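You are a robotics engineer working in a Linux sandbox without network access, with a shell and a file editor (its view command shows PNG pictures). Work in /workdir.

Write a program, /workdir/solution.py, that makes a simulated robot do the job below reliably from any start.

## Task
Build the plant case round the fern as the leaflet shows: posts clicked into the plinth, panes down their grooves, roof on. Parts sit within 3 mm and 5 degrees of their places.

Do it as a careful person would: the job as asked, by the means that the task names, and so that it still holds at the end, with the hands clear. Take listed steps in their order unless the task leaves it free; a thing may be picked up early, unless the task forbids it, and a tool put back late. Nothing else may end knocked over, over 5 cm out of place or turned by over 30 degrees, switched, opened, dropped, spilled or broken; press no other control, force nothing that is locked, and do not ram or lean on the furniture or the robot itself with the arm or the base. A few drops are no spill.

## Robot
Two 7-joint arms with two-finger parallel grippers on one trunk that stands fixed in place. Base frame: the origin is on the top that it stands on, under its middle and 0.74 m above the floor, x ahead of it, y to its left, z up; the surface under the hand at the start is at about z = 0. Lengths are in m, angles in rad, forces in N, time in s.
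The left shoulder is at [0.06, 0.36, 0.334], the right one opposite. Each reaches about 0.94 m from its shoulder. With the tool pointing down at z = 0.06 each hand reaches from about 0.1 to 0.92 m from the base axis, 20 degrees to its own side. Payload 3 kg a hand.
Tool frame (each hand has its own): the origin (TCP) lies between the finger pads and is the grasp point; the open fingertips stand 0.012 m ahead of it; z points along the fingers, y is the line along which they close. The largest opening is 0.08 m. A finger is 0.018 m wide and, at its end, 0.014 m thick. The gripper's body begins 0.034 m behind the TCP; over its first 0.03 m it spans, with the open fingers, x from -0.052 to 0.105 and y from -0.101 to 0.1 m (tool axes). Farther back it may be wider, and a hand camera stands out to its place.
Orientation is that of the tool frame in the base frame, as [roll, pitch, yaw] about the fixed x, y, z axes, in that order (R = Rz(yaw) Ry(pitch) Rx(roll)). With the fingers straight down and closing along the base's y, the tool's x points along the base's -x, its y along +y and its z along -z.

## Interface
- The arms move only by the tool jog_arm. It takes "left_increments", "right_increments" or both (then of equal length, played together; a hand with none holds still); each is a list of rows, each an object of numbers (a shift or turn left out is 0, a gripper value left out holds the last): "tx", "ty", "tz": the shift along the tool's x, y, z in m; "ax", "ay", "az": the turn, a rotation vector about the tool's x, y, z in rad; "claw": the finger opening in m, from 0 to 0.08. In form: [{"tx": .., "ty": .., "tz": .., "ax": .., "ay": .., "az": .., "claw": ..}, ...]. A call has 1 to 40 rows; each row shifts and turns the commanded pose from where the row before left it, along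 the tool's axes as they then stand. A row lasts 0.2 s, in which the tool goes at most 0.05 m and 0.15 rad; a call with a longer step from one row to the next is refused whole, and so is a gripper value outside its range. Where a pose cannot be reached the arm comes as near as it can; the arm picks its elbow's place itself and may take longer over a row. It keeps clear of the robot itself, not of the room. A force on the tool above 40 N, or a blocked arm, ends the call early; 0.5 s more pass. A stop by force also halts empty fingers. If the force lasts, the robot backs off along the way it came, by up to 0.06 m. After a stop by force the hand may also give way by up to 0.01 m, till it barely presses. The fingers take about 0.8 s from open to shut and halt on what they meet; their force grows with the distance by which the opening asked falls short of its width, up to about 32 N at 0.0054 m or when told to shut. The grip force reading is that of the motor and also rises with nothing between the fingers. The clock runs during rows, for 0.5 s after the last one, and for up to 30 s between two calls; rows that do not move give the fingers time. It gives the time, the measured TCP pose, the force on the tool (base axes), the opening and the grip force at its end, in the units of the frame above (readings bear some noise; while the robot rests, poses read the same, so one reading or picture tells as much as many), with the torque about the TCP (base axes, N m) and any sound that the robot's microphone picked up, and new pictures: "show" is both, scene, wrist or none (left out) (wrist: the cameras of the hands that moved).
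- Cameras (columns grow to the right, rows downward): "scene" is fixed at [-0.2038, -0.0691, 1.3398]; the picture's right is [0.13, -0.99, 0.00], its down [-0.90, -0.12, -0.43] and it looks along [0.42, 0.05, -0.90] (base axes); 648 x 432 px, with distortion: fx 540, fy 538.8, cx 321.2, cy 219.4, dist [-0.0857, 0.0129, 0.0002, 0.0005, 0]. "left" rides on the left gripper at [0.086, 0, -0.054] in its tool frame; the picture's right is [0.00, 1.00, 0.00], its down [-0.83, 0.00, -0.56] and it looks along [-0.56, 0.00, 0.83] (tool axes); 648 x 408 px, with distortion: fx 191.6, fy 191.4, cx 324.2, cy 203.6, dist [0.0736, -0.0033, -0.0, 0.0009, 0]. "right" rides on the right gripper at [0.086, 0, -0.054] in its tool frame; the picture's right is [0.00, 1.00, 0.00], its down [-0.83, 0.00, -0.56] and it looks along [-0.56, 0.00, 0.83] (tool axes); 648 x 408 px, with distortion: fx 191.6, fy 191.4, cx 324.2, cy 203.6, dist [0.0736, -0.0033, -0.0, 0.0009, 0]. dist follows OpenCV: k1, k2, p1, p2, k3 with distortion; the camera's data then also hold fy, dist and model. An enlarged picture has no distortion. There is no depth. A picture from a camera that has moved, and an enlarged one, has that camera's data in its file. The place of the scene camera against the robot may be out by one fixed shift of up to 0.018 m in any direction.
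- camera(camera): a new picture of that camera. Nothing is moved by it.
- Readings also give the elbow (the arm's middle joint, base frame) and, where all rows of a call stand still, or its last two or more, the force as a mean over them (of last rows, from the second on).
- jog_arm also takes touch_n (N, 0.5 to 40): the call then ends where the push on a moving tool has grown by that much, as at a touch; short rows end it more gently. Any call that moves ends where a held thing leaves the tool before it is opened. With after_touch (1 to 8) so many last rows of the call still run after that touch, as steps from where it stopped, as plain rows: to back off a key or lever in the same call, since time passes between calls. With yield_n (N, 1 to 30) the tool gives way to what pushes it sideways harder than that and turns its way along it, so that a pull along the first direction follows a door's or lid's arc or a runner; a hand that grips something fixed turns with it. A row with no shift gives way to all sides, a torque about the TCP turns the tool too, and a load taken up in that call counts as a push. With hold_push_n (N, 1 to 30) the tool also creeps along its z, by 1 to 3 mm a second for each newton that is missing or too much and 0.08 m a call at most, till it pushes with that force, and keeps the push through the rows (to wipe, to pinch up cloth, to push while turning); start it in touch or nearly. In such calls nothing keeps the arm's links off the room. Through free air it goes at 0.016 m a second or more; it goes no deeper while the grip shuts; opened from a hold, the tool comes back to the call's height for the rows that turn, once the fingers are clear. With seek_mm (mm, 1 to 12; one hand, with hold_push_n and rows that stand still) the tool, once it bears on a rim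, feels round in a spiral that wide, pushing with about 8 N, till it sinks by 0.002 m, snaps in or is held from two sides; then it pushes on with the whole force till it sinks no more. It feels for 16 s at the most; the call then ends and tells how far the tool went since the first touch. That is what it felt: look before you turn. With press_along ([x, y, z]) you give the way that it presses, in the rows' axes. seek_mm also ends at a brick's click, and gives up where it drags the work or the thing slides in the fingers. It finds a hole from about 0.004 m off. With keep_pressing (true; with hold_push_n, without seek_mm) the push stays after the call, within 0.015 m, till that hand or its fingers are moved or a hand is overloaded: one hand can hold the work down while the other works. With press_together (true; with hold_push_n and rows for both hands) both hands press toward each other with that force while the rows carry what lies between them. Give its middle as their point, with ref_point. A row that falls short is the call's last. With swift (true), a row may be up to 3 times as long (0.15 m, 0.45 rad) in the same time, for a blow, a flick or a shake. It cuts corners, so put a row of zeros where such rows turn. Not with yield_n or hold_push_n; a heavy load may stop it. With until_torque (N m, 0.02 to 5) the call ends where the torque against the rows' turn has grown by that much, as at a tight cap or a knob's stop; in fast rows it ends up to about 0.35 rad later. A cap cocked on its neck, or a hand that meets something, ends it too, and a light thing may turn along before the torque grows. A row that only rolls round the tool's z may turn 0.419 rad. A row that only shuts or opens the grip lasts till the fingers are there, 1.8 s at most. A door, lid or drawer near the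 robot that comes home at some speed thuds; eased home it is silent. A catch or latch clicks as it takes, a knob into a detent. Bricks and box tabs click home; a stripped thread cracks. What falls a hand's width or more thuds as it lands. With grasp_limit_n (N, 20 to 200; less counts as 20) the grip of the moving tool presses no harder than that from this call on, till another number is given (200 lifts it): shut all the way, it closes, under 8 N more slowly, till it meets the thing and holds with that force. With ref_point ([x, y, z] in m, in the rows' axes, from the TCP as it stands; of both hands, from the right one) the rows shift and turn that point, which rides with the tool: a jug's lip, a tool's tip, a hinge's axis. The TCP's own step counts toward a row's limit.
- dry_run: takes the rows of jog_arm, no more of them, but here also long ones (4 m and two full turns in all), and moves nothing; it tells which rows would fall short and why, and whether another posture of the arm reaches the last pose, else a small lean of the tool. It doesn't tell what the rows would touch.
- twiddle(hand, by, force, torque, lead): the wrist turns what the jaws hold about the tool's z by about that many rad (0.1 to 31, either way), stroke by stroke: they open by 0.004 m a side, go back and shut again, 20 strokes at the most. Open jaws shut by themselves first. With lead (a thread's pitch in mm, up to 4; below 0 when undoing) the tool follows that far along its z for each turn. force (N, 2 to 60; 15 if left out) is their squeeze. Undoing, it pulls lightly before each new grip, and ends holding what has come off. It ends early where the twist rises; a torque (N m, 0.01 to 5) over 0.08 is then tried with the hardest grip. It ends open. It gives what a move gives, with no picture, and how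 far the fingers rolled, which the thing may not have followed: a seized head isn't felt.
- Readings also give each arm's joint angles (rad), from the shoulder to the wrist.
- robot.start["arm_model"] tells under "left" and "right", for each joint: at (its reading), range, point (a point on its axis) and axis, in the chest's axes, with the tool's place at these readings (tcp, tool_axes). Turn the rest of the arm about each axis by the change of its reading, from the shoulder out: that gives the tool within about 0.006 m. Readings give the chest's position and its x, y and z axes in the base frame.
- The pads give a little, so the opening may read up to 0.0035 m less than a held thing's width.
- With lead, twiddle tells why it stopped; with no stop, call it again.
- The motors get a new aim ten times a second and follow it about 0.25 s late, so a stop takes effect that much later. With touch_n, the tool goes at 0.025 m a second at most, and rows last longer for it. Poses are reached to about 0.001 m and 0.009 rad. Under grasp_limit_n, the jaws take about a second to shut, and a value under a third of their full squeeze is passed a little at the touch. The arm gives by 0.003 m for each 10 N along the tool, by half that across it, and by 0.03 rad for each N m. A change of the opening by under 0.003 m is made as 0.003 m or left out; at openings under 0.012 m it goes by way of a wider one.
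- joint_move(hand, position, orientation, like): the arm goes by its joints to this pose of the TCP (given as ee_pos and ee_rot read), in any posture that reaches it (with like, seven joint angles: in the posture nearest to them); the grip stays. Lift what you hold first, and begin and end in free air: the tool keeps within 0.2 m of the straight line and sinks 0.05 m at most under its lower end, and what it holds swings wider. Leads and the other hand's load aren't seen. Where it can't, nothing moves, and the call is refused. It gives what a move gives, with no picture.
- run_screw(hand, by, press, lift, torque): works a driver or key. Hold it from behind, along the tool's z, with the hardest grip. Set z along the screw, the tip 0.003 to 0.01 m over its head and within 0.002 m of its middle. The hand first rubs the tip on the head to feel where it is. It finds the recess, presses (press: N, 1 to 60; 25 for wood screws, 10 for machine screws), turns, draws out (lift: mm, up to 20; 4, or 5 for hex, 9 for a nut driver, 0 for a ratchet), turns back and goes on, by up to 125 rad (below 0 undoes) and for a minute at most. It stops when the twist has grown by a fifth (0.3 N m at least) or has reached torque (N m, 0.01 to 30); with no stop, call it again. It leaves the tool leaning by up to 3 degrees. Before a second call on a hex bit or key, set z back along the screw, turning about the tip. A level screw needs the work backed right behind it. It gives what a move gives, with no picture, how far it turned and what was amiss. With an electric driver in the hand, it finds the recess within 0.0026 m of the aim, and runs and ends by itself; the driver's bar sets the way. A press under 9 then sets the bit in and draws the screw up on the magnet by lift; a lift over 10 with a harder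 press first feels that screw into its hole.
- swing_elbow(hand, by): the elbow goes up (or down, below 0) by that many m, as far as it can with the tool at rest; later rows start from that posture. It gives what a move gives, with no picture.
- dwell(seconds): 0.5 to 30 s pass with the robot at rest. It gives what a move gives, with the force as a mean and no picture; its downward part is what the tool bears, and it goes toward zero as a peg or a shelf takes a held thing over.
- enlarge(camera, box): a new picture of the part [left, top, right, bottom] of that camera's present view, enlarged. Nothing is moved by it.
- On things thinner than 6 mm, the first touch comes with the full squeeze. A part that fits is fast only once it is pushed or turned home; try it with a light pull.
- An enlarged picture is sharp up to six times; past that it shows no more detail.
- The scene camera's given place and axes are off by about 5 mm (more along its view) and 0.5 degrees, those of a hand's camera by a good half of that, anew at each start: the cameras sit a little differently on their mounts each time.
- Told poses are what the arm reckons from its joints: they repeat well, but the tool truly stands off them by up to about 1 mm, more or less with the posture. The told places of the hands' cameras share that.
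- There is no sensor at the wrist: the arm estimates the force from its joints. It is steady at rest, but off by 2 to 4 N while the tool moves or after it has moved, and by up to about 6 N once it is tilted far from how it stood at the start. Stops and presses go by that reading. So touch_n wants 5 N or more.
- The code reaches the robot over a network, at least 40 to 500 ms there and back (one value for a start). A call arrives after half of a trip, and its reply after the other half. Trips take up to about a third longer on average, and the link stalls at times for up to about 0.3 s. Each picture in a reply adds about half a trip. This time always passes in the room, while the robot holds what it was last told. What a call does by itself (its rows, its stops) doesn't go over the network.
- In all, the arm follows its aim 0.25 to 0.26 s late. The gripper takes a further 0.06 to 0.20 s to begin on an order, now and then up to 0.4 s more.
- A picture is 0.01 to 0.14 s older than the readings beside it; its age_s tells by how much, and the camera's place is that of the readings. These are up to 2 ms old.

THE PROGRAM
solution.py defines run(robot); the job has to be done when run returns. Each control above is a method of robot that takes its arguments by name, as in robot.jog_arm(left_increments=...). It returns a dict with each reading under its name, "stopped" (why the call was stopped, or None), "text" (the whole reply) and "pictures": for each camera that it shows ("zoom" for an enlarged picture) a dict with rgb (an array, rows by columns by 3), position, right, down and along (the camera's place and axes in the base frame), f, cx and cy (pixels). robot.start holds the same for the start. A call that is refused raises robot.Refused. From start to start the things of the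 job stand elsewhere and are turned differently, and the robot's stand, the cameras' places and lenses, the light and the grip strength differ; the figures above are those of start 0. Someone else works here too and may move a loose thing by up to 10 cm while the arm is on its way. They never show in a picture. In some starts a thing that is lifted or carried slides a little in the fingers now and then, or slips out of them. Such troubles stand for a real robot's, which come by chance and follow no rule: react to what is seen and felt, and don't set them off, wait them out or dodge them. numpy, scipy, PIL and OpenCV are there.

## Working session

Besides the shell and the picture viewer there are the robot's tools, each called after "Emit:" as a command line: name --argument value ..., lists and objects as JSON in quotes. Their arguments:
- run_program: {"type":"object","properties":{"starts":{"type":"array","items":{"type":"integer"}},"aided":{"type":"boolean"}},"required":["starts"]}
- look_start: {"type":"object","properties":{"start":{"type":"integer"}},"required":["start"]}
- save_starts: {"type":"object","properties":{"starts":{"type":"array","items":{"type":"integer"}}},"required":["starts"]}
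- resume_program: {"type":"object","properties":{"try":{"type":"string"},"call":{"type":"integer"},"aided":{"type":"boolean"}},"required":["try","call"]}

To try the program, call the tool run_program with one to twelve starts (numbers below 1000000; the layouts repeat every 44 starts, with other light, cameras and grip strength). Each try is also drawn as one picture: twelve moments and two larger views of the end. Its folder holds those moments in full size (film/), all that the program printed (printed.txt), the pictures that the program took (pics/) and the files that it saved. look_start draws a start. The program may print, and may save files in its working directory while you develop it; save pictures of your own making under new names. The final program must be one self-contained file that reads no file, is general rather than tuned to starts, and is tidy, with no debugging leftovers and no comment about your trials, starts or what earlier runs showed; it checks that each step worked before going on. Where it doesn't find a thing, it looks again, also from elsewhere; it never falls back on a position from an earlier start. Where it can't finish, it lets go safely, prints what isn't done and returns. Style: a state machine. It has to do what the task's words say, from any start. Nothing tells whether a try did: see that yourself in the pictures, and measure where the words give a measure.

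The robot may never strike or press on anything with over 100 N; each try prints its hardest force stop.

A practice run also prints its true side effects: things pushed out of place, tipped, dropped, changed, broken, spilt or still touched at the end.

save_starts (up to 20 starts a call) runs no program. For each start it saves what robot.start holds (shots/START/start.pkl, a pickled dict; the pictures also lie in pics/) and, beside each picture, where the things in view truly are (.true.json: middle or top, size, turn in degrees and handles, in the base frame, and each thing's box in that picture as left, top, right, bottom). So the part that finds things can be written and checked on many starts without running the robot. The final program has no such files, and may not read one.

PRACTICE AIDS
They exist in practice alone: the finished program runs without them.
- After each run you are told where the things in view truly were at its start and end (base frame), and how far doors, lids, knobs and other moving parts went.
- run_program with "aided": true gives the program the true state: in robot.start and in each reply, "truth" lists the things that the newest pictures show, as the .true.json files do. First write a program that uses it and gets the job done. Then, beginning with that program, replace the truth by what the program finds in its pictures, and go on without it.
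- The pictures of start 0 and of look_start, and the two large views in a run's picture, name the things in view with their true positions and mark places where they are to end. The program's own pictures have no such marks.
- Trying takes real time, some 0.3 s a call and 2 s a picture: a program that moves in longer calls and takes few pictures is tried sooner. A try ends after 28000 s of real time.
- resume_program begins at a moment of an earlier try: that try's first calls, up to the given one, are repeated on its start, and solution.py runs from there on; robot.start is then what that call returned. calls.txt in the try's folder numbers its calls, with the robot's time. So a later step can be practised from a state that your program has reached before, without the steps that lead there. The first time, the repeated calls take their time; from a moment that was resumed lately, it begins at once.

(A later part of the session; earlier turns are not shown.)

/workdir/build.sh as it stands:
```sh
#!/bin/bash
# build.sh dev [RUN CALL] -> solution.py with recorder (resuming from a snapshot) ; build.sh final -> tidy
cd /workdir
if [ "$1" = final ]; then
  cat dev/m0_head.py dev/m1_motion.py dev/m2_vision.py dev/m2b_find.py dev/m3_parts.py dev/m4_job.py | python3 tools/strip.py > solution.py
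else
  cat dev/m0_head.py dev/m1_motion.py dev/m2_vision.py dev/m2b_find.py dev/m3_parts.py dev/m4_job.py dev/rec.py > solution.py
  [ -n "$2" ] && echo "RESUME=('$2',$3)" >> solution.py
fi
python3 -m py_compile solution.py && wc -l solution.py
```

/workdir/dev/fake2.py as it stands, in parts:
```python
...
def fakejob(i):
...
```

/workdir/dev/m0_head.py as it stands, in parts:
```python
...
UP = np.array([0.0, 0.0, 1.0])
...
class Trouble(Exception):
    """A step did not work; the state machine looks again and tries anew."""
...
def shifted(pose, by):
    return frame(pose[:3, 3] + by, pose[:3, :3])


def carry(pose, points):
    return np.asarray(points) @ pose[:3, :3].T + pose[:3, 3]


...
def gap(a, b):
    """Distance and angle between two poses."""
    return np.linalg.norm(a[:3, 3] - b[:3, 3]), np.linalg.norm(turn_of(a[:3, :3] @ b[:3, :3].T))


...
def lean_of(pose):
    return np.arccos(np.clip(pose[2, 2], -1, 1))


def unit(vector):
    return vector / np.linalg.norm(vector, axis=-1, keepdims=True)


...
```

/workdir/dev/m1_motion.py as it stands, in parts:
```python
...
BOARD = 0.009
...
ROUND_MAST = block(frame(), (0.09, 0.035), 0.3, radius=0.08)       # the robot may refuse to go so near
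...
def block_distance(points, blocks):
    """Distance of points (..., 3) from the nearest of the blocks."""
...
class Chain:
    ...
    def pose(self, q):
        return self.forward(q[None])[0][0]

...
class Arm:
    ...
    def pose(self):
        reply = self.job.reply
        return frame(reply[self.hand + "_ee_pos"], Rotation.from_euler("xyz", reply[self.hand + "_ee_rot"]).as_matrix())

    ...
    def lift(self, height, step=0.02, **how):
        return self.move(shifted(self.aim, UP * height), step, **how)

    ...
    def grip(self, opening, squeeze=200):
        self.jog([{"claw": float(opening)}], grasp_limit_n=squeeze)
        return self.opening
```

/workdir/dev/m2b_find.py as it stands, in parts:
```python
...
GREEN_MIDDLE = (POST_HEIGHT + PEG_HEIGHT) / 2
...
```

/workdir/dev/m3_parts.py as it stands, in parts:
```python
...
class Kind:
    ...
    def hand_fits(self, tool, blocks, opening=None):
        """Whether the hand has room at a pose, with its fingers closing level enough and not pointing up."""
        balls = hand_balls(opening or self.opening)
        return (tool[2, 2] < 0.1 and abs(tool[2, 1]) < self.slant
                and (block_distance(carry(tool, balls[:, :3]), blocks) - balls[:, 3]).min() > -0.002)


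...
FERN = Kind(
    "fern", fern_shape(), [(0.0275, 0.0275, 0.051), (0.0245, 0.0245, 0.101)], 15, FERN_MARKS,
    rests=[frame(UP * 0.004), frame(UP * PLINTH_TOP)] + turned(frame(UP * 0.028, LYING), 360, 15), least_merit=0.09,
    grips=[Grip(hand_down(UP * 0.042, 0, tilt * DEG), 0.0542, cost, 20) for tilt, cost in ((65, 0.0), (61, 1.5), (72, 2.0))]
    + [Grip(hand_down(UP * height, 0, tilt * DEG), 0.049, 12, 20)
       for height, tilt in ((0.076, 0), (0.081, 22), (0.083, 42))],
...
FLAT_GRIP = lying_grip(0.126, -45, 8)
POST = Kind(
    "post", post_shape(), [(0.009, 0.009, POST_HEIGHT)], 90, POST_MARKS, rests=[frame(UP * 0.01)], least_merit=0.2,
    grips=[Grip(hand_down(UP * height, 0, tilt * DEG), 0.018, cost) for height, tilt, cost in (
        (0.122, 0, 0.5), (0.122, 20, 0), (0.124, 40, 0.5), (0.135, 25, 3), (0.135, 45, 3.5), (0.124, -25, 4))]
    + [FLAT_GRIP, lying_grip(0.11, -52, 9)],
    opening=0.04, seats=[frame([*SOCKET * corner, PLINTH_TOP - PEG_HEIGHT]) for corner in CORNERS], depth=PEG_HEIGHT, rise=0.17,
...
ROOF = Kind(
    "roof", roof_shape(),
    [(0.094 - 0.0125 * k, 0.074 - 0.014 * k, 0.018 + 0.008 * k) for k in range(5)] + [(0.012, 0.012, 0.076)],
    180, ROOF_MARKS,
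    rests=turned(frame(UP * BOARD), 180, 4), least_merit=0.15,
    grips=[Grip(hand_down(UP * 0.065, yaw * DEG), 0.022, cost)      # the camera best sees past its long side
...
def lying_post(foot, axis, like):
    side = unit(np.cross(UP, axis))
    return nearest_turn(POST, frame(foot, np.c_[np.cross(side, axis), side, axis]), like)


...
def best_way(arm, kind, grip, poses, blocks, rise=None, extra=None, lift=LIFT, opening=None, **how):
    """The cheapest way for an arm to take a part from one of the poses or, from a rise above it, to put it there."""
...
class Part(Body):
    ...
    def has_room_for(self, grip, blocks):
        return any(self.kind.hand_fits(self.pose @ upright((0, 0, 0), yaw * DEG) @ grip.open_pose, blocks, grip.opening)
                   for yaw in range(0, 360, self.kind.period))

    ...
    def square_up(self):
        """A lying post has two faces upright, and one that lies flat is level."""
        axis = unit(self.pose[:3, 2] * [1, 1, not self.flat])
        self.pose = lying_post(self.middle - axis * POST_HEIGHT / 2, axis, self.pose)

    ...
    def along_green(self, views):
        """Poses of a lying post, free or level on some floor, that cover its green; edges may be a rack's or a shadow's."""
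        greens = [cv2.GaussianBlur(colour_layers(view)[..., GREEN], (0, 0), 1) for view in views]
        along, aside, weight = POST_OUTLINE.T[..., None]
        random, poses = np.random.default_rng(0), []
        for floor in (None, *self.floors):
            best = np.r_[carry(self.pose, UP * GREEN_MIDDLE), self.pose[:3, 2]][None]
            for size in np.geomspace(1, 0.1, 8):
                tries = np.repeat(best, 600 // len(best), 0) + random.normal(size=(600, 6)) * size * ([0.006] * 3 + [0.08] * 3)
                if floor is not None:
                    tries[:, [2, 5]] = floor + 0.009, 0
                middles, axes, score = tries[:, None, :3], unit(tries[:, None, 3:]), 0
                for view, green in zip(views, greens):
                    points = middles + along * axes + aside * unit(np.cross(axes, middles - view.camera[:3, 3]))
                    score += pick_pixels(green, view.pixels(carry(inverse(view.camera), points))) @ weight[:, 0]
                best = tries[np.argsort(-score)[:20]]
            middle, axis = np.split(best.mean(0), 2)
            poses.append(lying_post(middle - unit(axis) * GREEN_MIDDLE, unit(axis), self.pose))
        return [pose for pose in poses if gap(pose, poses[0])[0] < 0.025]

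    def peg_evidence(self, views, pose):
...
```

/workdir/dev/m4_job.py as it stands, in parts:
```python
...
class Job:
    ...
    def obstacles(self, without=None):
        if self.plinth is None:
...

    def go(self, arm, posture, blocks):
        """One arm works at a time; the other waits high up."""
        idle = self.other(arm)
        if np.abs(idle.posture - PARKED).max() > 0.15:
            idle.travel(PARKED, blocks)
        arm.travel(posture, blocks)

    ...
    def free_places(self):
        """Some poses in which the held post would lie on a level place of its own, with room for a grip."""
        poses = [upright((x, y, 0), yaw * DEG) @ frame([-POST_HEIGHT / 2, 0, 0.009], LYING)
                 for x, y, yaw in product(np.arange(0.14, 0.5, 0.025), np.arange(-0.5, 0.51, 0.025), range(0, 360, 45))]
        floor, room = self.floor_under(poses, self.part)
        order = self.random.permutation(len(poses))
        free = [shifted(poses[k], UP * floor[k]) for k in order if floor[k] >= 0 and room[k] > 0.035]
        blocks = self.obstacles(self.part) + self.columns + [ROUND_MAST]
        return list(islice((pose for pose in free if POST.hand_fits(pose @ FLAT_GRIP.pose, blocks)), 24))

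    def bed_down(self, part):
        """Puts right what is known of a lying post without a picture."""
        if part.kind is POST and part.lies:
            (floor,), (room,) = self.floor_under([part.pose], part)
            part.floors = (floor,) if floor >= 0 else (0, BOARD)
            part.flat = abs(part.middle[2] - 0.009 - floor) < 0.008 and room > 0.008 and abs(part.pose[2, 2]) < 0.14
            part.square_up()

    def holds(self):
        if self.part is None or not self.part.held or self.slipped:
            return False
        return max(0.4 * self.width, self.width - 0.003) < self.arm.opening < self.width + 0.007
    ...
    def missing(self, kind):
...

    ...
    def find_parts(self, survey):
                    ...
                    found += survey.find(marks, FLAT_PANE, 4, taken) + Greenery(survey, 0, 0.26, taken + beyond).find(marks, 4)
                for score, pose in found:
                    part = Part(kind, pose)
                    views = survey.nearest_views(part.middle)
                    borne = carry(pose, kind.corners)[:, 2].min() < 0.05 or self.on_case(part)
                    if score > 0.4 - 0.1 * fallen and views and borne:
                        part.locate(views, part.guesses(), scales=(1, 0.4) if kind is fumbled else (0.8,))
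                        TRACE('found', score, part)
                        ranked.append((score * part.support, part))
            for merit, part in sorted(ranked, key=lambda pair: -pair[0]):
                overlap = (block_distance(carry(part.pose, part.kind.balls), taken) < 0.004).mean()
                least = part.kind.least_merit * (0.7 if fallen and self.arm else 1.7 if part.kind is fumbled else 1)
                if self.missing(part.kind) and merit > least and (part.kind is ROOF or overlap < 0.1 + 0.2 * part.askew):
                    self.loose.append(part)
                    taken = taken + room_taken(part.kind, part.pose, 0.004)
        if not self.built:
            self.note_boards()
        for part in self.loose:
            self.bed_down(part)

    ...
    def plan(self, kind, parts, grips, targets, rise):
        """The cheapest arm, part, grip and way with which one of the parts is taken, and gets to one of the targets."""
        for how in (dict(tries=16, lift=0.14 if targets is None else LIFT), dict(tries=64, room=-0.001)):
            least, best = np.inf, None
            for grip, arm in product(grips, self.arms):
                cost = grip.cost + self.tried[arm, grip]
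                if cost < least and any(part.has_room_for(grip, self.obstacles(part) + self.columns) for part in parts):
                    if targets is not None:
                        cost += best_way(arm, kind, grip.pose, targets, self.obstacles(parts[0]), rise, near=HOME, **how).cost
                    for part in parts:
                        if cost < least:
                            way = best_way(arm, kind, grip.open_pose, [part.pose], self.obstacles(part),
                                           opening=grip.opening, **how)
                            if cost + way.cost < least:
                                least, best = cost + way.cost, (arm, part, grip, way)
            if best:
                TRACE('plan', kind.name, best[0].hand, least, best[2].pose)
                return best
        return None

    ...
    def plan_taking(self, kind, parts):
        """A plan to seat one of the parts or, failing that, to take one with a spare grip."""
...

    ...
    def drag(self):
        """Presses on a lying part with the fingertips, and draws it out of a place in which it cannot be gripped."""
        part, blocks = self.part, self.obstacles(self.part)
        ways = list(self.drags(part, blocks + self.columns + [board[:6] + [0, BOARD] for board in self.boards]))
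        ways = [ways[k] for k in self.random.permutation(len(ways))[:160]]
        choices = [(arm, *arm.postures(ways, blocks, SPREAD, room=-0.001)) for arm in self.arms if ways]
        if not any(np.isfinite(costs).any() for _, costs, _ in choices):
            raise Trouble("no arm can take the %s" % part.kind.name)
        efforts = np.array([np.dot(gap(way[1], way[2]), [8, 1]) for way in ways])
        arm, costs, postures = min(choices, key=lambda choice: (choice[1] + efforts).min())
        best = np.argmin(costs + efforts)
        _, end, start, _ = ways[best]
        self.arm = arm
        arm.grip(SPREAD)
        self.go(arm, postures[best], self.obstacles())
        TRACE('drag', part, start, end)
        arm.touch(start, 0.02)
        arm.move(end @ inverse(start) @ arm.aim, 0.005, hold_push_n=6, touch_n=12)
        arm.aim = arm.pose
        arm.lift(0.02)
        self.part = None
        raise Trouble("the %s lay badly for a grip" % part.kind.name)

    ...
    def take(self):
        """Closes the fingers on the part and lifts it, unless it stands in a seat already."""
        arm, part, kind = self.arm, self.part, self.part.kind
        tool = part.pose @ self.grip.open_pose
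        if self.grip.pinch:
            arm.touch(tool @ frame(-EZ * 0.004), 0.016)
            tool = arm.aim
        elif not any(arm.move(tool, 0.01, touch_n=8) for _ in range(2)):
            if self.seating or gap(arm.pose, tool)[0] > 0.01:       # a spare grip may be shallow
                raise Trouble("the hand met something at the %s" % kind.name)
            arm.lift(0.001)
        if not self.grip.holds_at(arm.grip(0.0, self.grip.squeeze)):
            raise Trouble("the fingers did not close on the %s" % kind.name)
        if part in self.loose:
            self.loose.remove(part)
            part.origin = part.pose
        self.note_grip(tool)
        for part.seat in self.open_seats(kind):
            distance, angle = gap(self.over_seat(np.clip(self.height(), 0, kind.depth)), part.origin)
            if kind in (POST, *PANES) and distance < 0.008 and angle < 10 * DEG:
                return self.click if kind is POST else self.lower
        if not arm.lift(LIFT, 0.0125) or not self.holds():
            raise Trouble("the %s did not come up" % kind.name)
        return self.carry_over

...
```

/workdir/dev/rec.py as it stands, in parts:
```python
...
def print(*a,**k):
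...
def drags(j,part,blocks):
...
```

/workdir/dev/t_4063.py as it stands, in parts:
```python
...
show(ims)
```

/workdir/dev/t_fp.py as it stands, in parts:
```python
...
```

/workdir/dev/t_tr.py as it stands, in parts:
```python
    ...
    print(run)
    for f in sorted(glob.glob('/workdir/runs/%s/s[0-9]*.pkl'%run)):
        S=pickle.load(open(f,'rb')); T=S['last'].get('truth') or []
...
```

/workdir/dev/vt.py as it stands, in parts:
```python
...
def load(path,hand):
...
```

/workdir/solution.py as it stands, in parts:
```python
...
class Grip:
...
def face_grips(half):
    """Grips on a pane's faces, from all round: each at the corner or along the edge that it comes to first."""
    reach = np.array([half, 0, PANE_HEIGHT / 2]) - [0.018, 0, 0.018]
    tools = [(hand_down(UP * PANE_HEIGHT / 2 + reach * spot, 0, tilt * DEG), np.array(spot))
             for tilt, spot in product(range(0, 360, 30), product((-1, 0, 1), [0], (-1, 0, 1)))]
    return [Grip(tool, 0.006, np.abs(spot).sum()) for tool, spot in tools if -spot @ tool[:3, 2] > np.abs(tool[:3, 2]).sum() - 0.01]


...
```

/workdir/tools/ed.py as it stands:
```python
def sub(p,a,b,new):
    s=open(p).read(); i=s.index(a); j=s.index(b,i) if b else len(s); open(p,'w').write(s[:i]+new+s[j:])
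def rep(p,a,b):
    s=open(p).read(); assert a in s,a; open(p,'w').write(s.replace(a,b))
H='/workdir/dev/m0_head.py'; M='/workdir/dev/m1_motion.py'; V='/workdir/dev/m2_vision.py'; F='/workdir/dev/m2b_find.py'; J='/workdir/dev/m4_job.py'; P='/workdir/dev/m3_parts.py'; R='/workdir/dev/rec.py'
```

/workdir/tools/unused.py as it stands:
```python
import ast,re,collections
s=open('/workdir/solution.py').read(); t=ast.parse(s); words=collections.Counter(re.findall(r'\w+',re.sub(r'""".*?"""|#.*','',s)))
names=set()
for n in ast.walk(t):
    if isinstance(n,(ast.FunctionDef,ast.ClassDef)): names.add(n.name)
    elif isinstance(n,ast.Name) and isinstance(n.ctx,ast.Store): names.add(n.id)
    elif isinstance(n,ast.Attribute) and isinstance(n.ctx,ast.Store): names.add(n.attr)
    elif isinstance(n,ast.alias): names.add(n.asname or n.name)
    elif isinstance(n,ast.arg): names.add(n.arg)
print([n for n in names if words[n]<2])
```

```bash
cd /workdir && python3 dev/t_4063.py > /tmp/before_4063.txt 2>&1; python3 - <<'E'
exec(open('/workdir/tools/ed.py').read())
rep(P,"""        random, poses = np.random.default_rng(0), []
        for floor in (None, *self.floors):""","""        random, fits = np.random.default_rng(0), []
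        for floor in (None, *self.floors):""")
rep(P,"""            middle, axis = np.split(best.mean(0), 2)
            poses.append(lying_post(middle - unit(axis) * GREEN_MIDDLE, unit(axis), self.pose))
        return [pose for pose in poses if gap(pose, poses[0])[0] < 0.025]
""","""            fits.append((best[:, :3].mean(0), unit(best[:, 3:].mean(0))))
        return [lying_post(middle - axis * GREEN_MIDDLE, axis, self.pose)
                for middle, axis in fits if abs(middle - fits[0][0])[2] < 0.008]
""")
# overlap
rep(J,"""                        ranked.append((score * part.support, part))
            for merit, part in sorted(ranked, key=lambda pair: -pair[0]):
                overlap = (block_distance(carry(part.pose, part.kind.balls), taken) < 0.004).mean()
                least = part.kind.least_merit * (0.7 if fallen and self.arm else 1.7 if part.kind is fumbled else 1)
                if self.missing(part.kind) and merit > least and (part.kind is ROOF or overlap < 0.1 + 0.2 * part.askew):
""","""                        ranked.append((score * part.support, score, part))
            for merit, score, part in sorted(ranked, key=lambda entry: -entry[0]):
                overlap = (block_distance(carry(part.pose, part.kind.balls), taken) < 0.004).mean()
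                apart = part.kind is ROOF or overlap < (max(0.3, score - 0.25) if part.askew else 0.1)
                least = part.kind.least_merit * (0.7 if fallen and self.arm else 1.7 if part.kind is fumbled else 1)
                if self.missing(part.kind) and merit > least and apart:
""")
# hindrances
rep(J,"""    def go(self, arm, posture, blocks):""","""    def hindrances(self, without):
        \"\"\"What is in the way of the fingers at a part: besides the obstacles, the robot's columns and the boards' edges.\"\"\"
        return self.obstacles(without) + self.columns + [board[:6] + [0, BOARD] for board in self.boards]

    def go(self, arm, posture, blocks):""")
rep(J,"""        blocks = self.obstacles(self.part) + self.columns + [ROUND_MAST]
        return list(islice((pose for pose in free if POST.hand_fits(pose @ FLAT_GRIP.pose, blocks)), 24))""",
"""        blocks = self.hindrances(self.part) + [ROUND_MAST]
        return list(islice((pose for pose in free if POST.hand_fits(pose @ FLAT_GRIP.pose, blocks, 0.06)), 24))""")
rep(J,"""                if cost < least and any(part.has_room_for(grip, self.obstacles(part) + self.columns) for part in parts):
""","""                within = [part for part in parts if cost < least and part.has_room_for(grip, self.hindrances(part))]
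                if within:
""")
rep(J,"""                    for part in parts:
                        if cost < least:
                            way = best_way(arm, kind, grip.open_pose""","""                    for part in within:
                        if cost < least:
                            way = best_way(arm, kind, grip.open_pose""")
rep(J,"""        ways = list(self.drags(part, blocks + self.columns + [board[:6] + [0, BOARD] for board in self.boards]))""",
"""        ways = list(self.drags(part, self.hindrances(part)))""")
rep(J,"""            if self.seating or gap(arm.pose, tool)[0] > 0.01:       # a spare grip may be shallow
                raise Trouble("the hand met something at the %s" % kind.name)
            arm.lift(0.001)""","""            if self.seating and not (kind is POST and part.lies) or gap(arm.pose, tool)[0] > 0.01:
                raise Trouble("the hand met something at the %s" % kind.name)
            self.seating = False        # so shallow a grip serves only to lay the part aside
            arm.lift(0.001)""")
E
python3 dev/t_4063.py > /tmp/after_4063.txt 2>&1; cat /tmp/before_4063.txt /tmp/after_4063.txt; python3 dev/t_fp.py 049_start3109 191 209 190 | tail -7; cat dev/t_mc.py
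```

```text
calib right [319.2 -62.4   0.2] rot [-0.02 -0.02  2.06] 0.6731617466566118 [-1.9  0.4  4.6] rot [0.11 0.09 0.12]
calib left [320.  -63.1   0.2] rot [-0.02  0.01  1.38] 0.5901432976776844 [-1.3  2.5  0.6] rot [-0.04 -0.07 -0.03]
survey [0.278 0.236 0.018] [0.231 0.973 0.   ] 0.3572143190025588 True [('roof', array([0.403, 0.23 , 0.047]))]
 close (256, 258) [0.277 0.236 0.014] [0.233 0.972 0.   ] 0.5142901621763389 True
 close (268, 270) [0.277 0.238 0.018] [0.218 0.976 0.   ] 0.4771015058642524 True
survey [0.279 0.237 0.018] [0.235 0.972 0.   ] 0.3167137094969305 True [('roof', array([0.404, 0.23 , 0.047]))]
 close (322, 324) [0.277 0.237 0.017] [0.22  0.975 0.   ] 0.5702985558937813 True
calib right [319.2 -62.4   0.2] rot [-0.02 -0.02  2.06] 0.6731617466566118 [-1.9  0.4  4.6] rot [0.11 0.09 0.12]
calib left [320.  -63.1   0.2] rot [-0.02  0.01  1.38] 0.5901432976776844 [-1.3  2.5  0.6] rot [-0.04 -0.07 -0.03]
survey [0.278 0.236 0.018] [0.231 0.973 0.   ] 0.3572143190025588 True [('roof', array([0.403, 0.23 , 0.047]))]
 close (256, 258) [0.277 0.236 0.014] [0.233 0.972 0.   ] 0.5142901621763389 True
 close (268, 270) [0.277 0.238 0.018] [0.218 0.976 0.   ] 0.4771015058642524 True
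survey [0.279 0.237 0.018] [0.235 0.972 0.   ] 0.3167137094969305 True [('roof', array([0.404, 0.23 , 0.047]))]
 close (322, 324) [0.277 0.237 0.017] [0.22  0.975 0.   ] 0.5702985558937813 True
roof [395.93  412.578  46.925] lean 0 0.5375245942828758
long pane [ 486.895 -223.605   74.835] lean 0 0.5821345088808524
short pane [ 377.994 -223.64    74.098] lean 1 0.5791219149308957
short pane [ 323.021 -223.706   74.317] lean 1 0.550049471366293
long pane [ 433.116 -223.839   74.152] lean 1 0.5837734953029736
post [278.057 422.66   29.958] lean 84 0.2662036026127639
{(0.496, 0.031, 0.082): (-2.0, 0), (0.279, 0.421, 0.035): (22.0, 85), (0.336, 0.036, 0.082): (178.0, 0), (0.34, 0.156, 0.082): (-92.0, 0)}
exec(open('/workdir/dev/fake2.py').read())
def FIT(f): return f
rng=np.random.default_rng(int(sys.argv[1])); T0=time.time(); stat=Counter()
while time.time()-T0<float(sys.argv[2]):
    L=int(rng.integers(44)); j=fakejob(L)
    posts=[p for p in j.loose if p.kind is POST]
    if len(posts)<4 or len(j.boards)<2: continue
    for a in j.arms: setq(j,a,PARKED)
    nb=int(rng.integers(4)); rng.shuffle(posts); j.loose=[p for p in j.loose if p.kind not in(FERN,POST)]
    for k,s in [(FERN,FERN.seats[0])]+[(POST,POST.seats[i]) for i in rng.permutation(4)[:nb]]: b=Part(k,j.plinth.pose@s); b.seat=s; j.built.append(b)
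    # the standing ones go in first: only the lying one is left
    for s in j.open_seats(POST)[1:]: b=Part(POST,j.plinth.pose@s); b.seat=s; j.built.append(b)
    for _ in range(2000):
        m=posts[0].middle+(j.plinth.pose[:3,3]-posts[0].middle)*rng.uniform(0,1)+rng.normal(size=3)*.05; m[2]=0
        pose=upright(m,rng.uniform(0,6.28))@frame([-.075,0,.009],LYING); p=Part(POST,pose)
        fl,_=j.floor_under([pose],None)
        if not fl[0]>=0:
            e=block_distance(carry(pose,POST.balls),j.boards)
            if e.min()>.009: fl[0]=0
            elif block_distance(p.middle,j.boards)<0: fl[0]=BOARD
            else: continue
        p=Part(POST,shifted(pose,UP*fl[0])); d=block_distance(carry(p.pose,POST.balls),j.obstacles()+j.columns).min()
        if .008<d<(.014 if rng.random()<.7 else .1): break
    else: continue
    j.loose.append(p); j.bed_down(p); t=time.time(); out=[]
    for step in range(3):
        pl=j.plan_taking(POST,[p])
        if pl: out.append('seat' if j.seating else 'narrow' if pl[2].opening else 'skew' if pl[2].skew else 'spare'); break
        B=j.obstacles(p); ways=list(j.drags(p,B+j.columns+[b[:6]+[0,BOARD] for b in j.boards])); n=len(ways); ways=[ways[k] for k in rng.permutation(n)[:160]]
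        c=np.min([a.postures(ways,B,SPREAD,room=-.001)[0] for a in j.arms],0) if ways else np.array([np.inf])
        if not np.isfinite(c).any(): out.append('NONE(%d)'%n); break
        w=ways[np.argmin(c+[np.dot(gap(w[1],w[2]),[8,1]) for w in ways])]; out.append('drag%.0f/%.0f'%(gap(w[1],w[2])[0]*1000,gap(w[1],w[2])[1]/DEG)); p.pose=w[1]@inverse(w[2])@p.pose; j.bed_down(p)
    print(L,m[:2],'ax',pose[:2,2],'d %.3f'%d,out,'%.0fs'%(time.time()-t),flush=True)
```

```bash
cd /workdir && python3 - <<'E'
exec(open('/workdir/tools/ed.py').read())
rep(J,"""            part.square_up()

    def holds""","""            part.square_up()
            if part.flat:
                part.pose = shifted(part.pose, UP * (floor + 0.009 - part.middle[2]))

    def holds""")
E
cat > dev/t_hin.py <<'E'
exec(open('/workdir/dev/fake2.py').read())
for L in range(44):
    j=fakejob(L); out=[]
    for p in j.loose:
        for g in list(p.kind.grips)+(list(p.kind.spare_grips) if p.kind is FERN else []):
            a,b=p.has_room_for(g,j.obstacles(p)+j.columns),p.has_room_for(g,j.hindrances(p))
            if a!=b: out.append((p.kind.name,g.cost,p.lies))
    if out or len(j.boards)<2: print(L,len(j.boards),out)
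E
python3 dev/t_hin.py; sed -i 's/B+j.columns+\[b\[:6\]+\[0,BOARD\] for b in j.boards\]/j.hindrances(p)/' dev/t_mc.py; nproc; (for s in 1 2 3; do timeout 130 python3 dev/t_mc.py $s 80 > /tmp/mc$s.txt 2>&1 & done; wait); cat /tmp/mc[123].txt | awk '{$1=$1};1' | grep -o "\['.*\]" | sed 's/drag[0-9]*\/[0-9]*/drag/g' | sort | uniq -c
```

```text
1 2 [('fern', 1, np.True_)]
2 2 [('fern', 12, np.True_), ('fern', 12, np.True_)]
6 2 [('fern', 12, np.True_), ('fern', 12, np.True_), ('fern', 12, np.True_)]
14 2 [('fern', 1, np.True_)]
16 2 [('fern', 12, np.True_)]
19 2 [('fern', 1, np.True_)]
22 2 [('fern', 3, np.False_), ('fern', 3, np.False_)]
24 2 [('fern', 3, np.False_), ('fern', 3, np.False_)]
35 2 [('fern', 3, np.False_)]
41 2 [('fern', 3, np.False_), ('fern', 3, np.False_)]
42 2 [('fern', 3, np.False_), ('fern', 3, np.False_)]
43 2 [('fern', 12, np.True_), ('fern', 12, np.True_), ('fern', 12, np.True_)]
2
      1 ['drag', 'narrow']
      1 ['drag', 'skew']
      3 ['drag', 'spare']
      5 ['seat']
      9 ['skew']
     13 ['spare']
```

```bash
cd /workdir && cat > dev/t_hin2.py <<'E'
exec(open('/workdir/dev/fake2.py').read())
for L in (1,2,6,14,16,19,43):
    out=[]
    for old in (1,0):
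        j=fakejob(L); f=[p for p in j.loose if p.kind is FERN]
        if old: j.hindrances=lambda p:j.obstacles(p)+j.columns
        T=[]
        def TRACE(*a): T.append(a[3])
        pl=j.plan_taking(FERN,f); out.append((pl[0].hand,j.seating,(FERN.grips+FERN.spare_grips).index(pl[2]),round(float(T[-1]),1)) if pl else None)
    print(L,f[0].middle,out,flush=True)
E
time python3 dev/t_hin2.py
```

```text
1 [ 0.14  -0.202  0.027] [('left', False, 10, 3.9), ('left', False, 10, 3.9)]
2 [ 0.234 -0.143  0.027] [('left', True, 0, 6.6), ('left', True, 0, 6.6)]
6 [ 0.158 -0.23   0.027] [None, None]
14 [ 0.136 -0.202  0.027] [('left', False, 8, 6.8), ('left', False, 8, 6.8)]
16 [ 0.29  -0.155  0.037] [('left', True, 0, 2.9), ('left', True, 0, 2.9)]
19 [ 0.251 -0.149  0.027] [('left', True, 0, 2.5), ('left', True, 0, 2.5)]
43 [ 0.12  -0.234  0.027] [None, None]
real	1m27.237s
user	1m18.146s
sys	0m5.786s
```

```bash
cd /workdir && python3 - <<'E'
import glob,os,re
for d in sorted(glob.glob('runs/*_start*')):
    s=int(d.split('start')[1])
    if s%44 in (6,43):
        p=open(d+'/printed.txt').read().strip().split('\n') if os.path.exists(d+'/printed.txt') else []
        print(d,s%44,'|'.join(p)[:260])
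E
```

```text
runs/024_start43 43 the case is built|t 634.4 calls 328 cpu 101
runs/024_start6 6 the case is built|t 571.4 calls 353 cpu 107
runs/037_start138 6 the fern is laid aside for a new grip|take: the roof did not come up|the case is built|t 596.0 calls 374 cpu 91 MB 400
runs/037_start175 43 the fern is laid aside for a new grip|the case is built|t 529.2 calls 326 cpu 83 MB 389
runs/038_start1011 43 the fern is laid aside for a new grip|the case is built
runs/039_start2030 6 the fern is laid aside for a new grip|the case is built
```

```bash
cd /workdir && cat > dev/t_hin3.py <<'E'
exec(open('/workdir/dev/fake2.py').read())
import glob
for run,L in (('037_start138',6),('037_start175',43)):
    S=pickle.load(open(sorted(glob.glob('/workdir/runs/%s/s[0-9]*.pkl'%run))[0],'rb'))
    j=fakejob(L); f=[p for p in j.loose if p.kind is FERN]; print('fake',f[0].middle,f[0].pose[:3,2])
    print([ (k,p[:3,3]) for k,p in S['loose']][-1], S.get('names'))
    for k,p in S['loose']:
        if lean_of(p)>.6: f[0].pose=p
    print('real',f[0].middle,f[0].pose[:3,2])
    for old in (0,):
        T=[]
        def TRACE(*a): T.append(a[3])
        pl=j.plan_taking(FERN,f); print((pl[0].hand,j.seating,(FERN.grips+FERN.spare_grips).index(pl[2]),round(float(T[-1]),1)) if pl else None,flush=True)
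E
time python3 dev/t_hin3.py; grep -h "plan fern" runs/037_start138/log.txt runs/037_start175/log.txt
```

```text
fake [ 0.158 -0.23   0.027] [ 0.965 -0.259 -0.035]
(0, array([ 0.205, -0.252,  0.028])) None
real [ 0.158 -0.232  0.026] [-0.922  0.385 -0.04 ]
('left', False, 10, 7.3)
fake [ 0.12  -0.234  0.027] [0.996 0.087 0.   ]
(0, array([ 0.17 , -0.23 ,  0.026])) None
real [ 0.12  -0.234  0.026] [-0.996 -0.089  0.01 ]
('left', False, 10, 3.6)
  # plan fern left 7.3216 [ 0.  0. 20.] rot [  0. -52.   0.]
  # plan fern right 2.4203 [ 0.  0. 42.] rot [180. -65. 180.]
  # plan fern right 2.5994 [ 0.  0. 42.] rot [180. -65. 180.]
  # plan fern left 3.5281 [ 0.  0. 20.] rot [  0. -52.   0.]
  # plan fern left 2.2430 [ 0.  0. 42.] rot [180. -65. 180.]
  # plan fern left 2.3337 [ 0.  0. 42.] rot [180. -65. 180.]
real	0m4.450s
user	0m4.070s
sys	0m0.337s
```

```bash
cd /workdir && ./build.sh final && awk 'length>130 {print FILENAME": "FNR": "length}' solution.py; python3 tools/unused.py; grep -n "TRACE\|FIT(" solution.py; grep -n "within" solution.py; mkdir -p bak/050 && cp dev/m*.py dev/rec.py bak/050/ && cp solution.py bak/050/final.py
```

```text
2265 solution.py
solution.py: 1175: 132
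[]
93:SIDE_LIMIT = 0.68       # the arms keep within this of the middle, on either side
783:        """The change of the unknowns, within their doubts, that lays these traces best onto edges."""
1770:                within = [part for part in parts if cost < least and part.has_room_for(grip, self.hindrances(part))]
1771:                if within:
1774:                    for part in within:
```

```bash
cd /workdir && python3 - <<'E'
exec(open('/workdir/tools/ed.py').read())
rep(P,"""    return [Grip(tool, 0.006, np.abs(spot).sum()) for tool, spot in tools if -spot @ tool[:3, 2] > np.abs(tool[:3, 2]).sum() - 0.01]""",
"""    return [Grip(tool, 0.006, np.abs(spot).sum())
            for tool, spot in tools if -spot @ tool[:3, 2] > np.abs(tool[:3, 2]).sum() - 0.01]""")
rep(J,"""                within = [part for part in parts if cost < least and part.has_room_for(grip, self.hindrances(part))]
                if within:
""","""                roomy = [part for part in parts if cost < least and part.has_room_for(grip, self.hindrances(part))]
                if roomy:
""")
rep(J,"for part in within:","for part in roomy:")
E
./build.sh final && awk 'length>130' solution.py; cp dev/m*.py bak/050/ && cp solution.py bak/050/final.py
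```

```text
2266 solution.py
```

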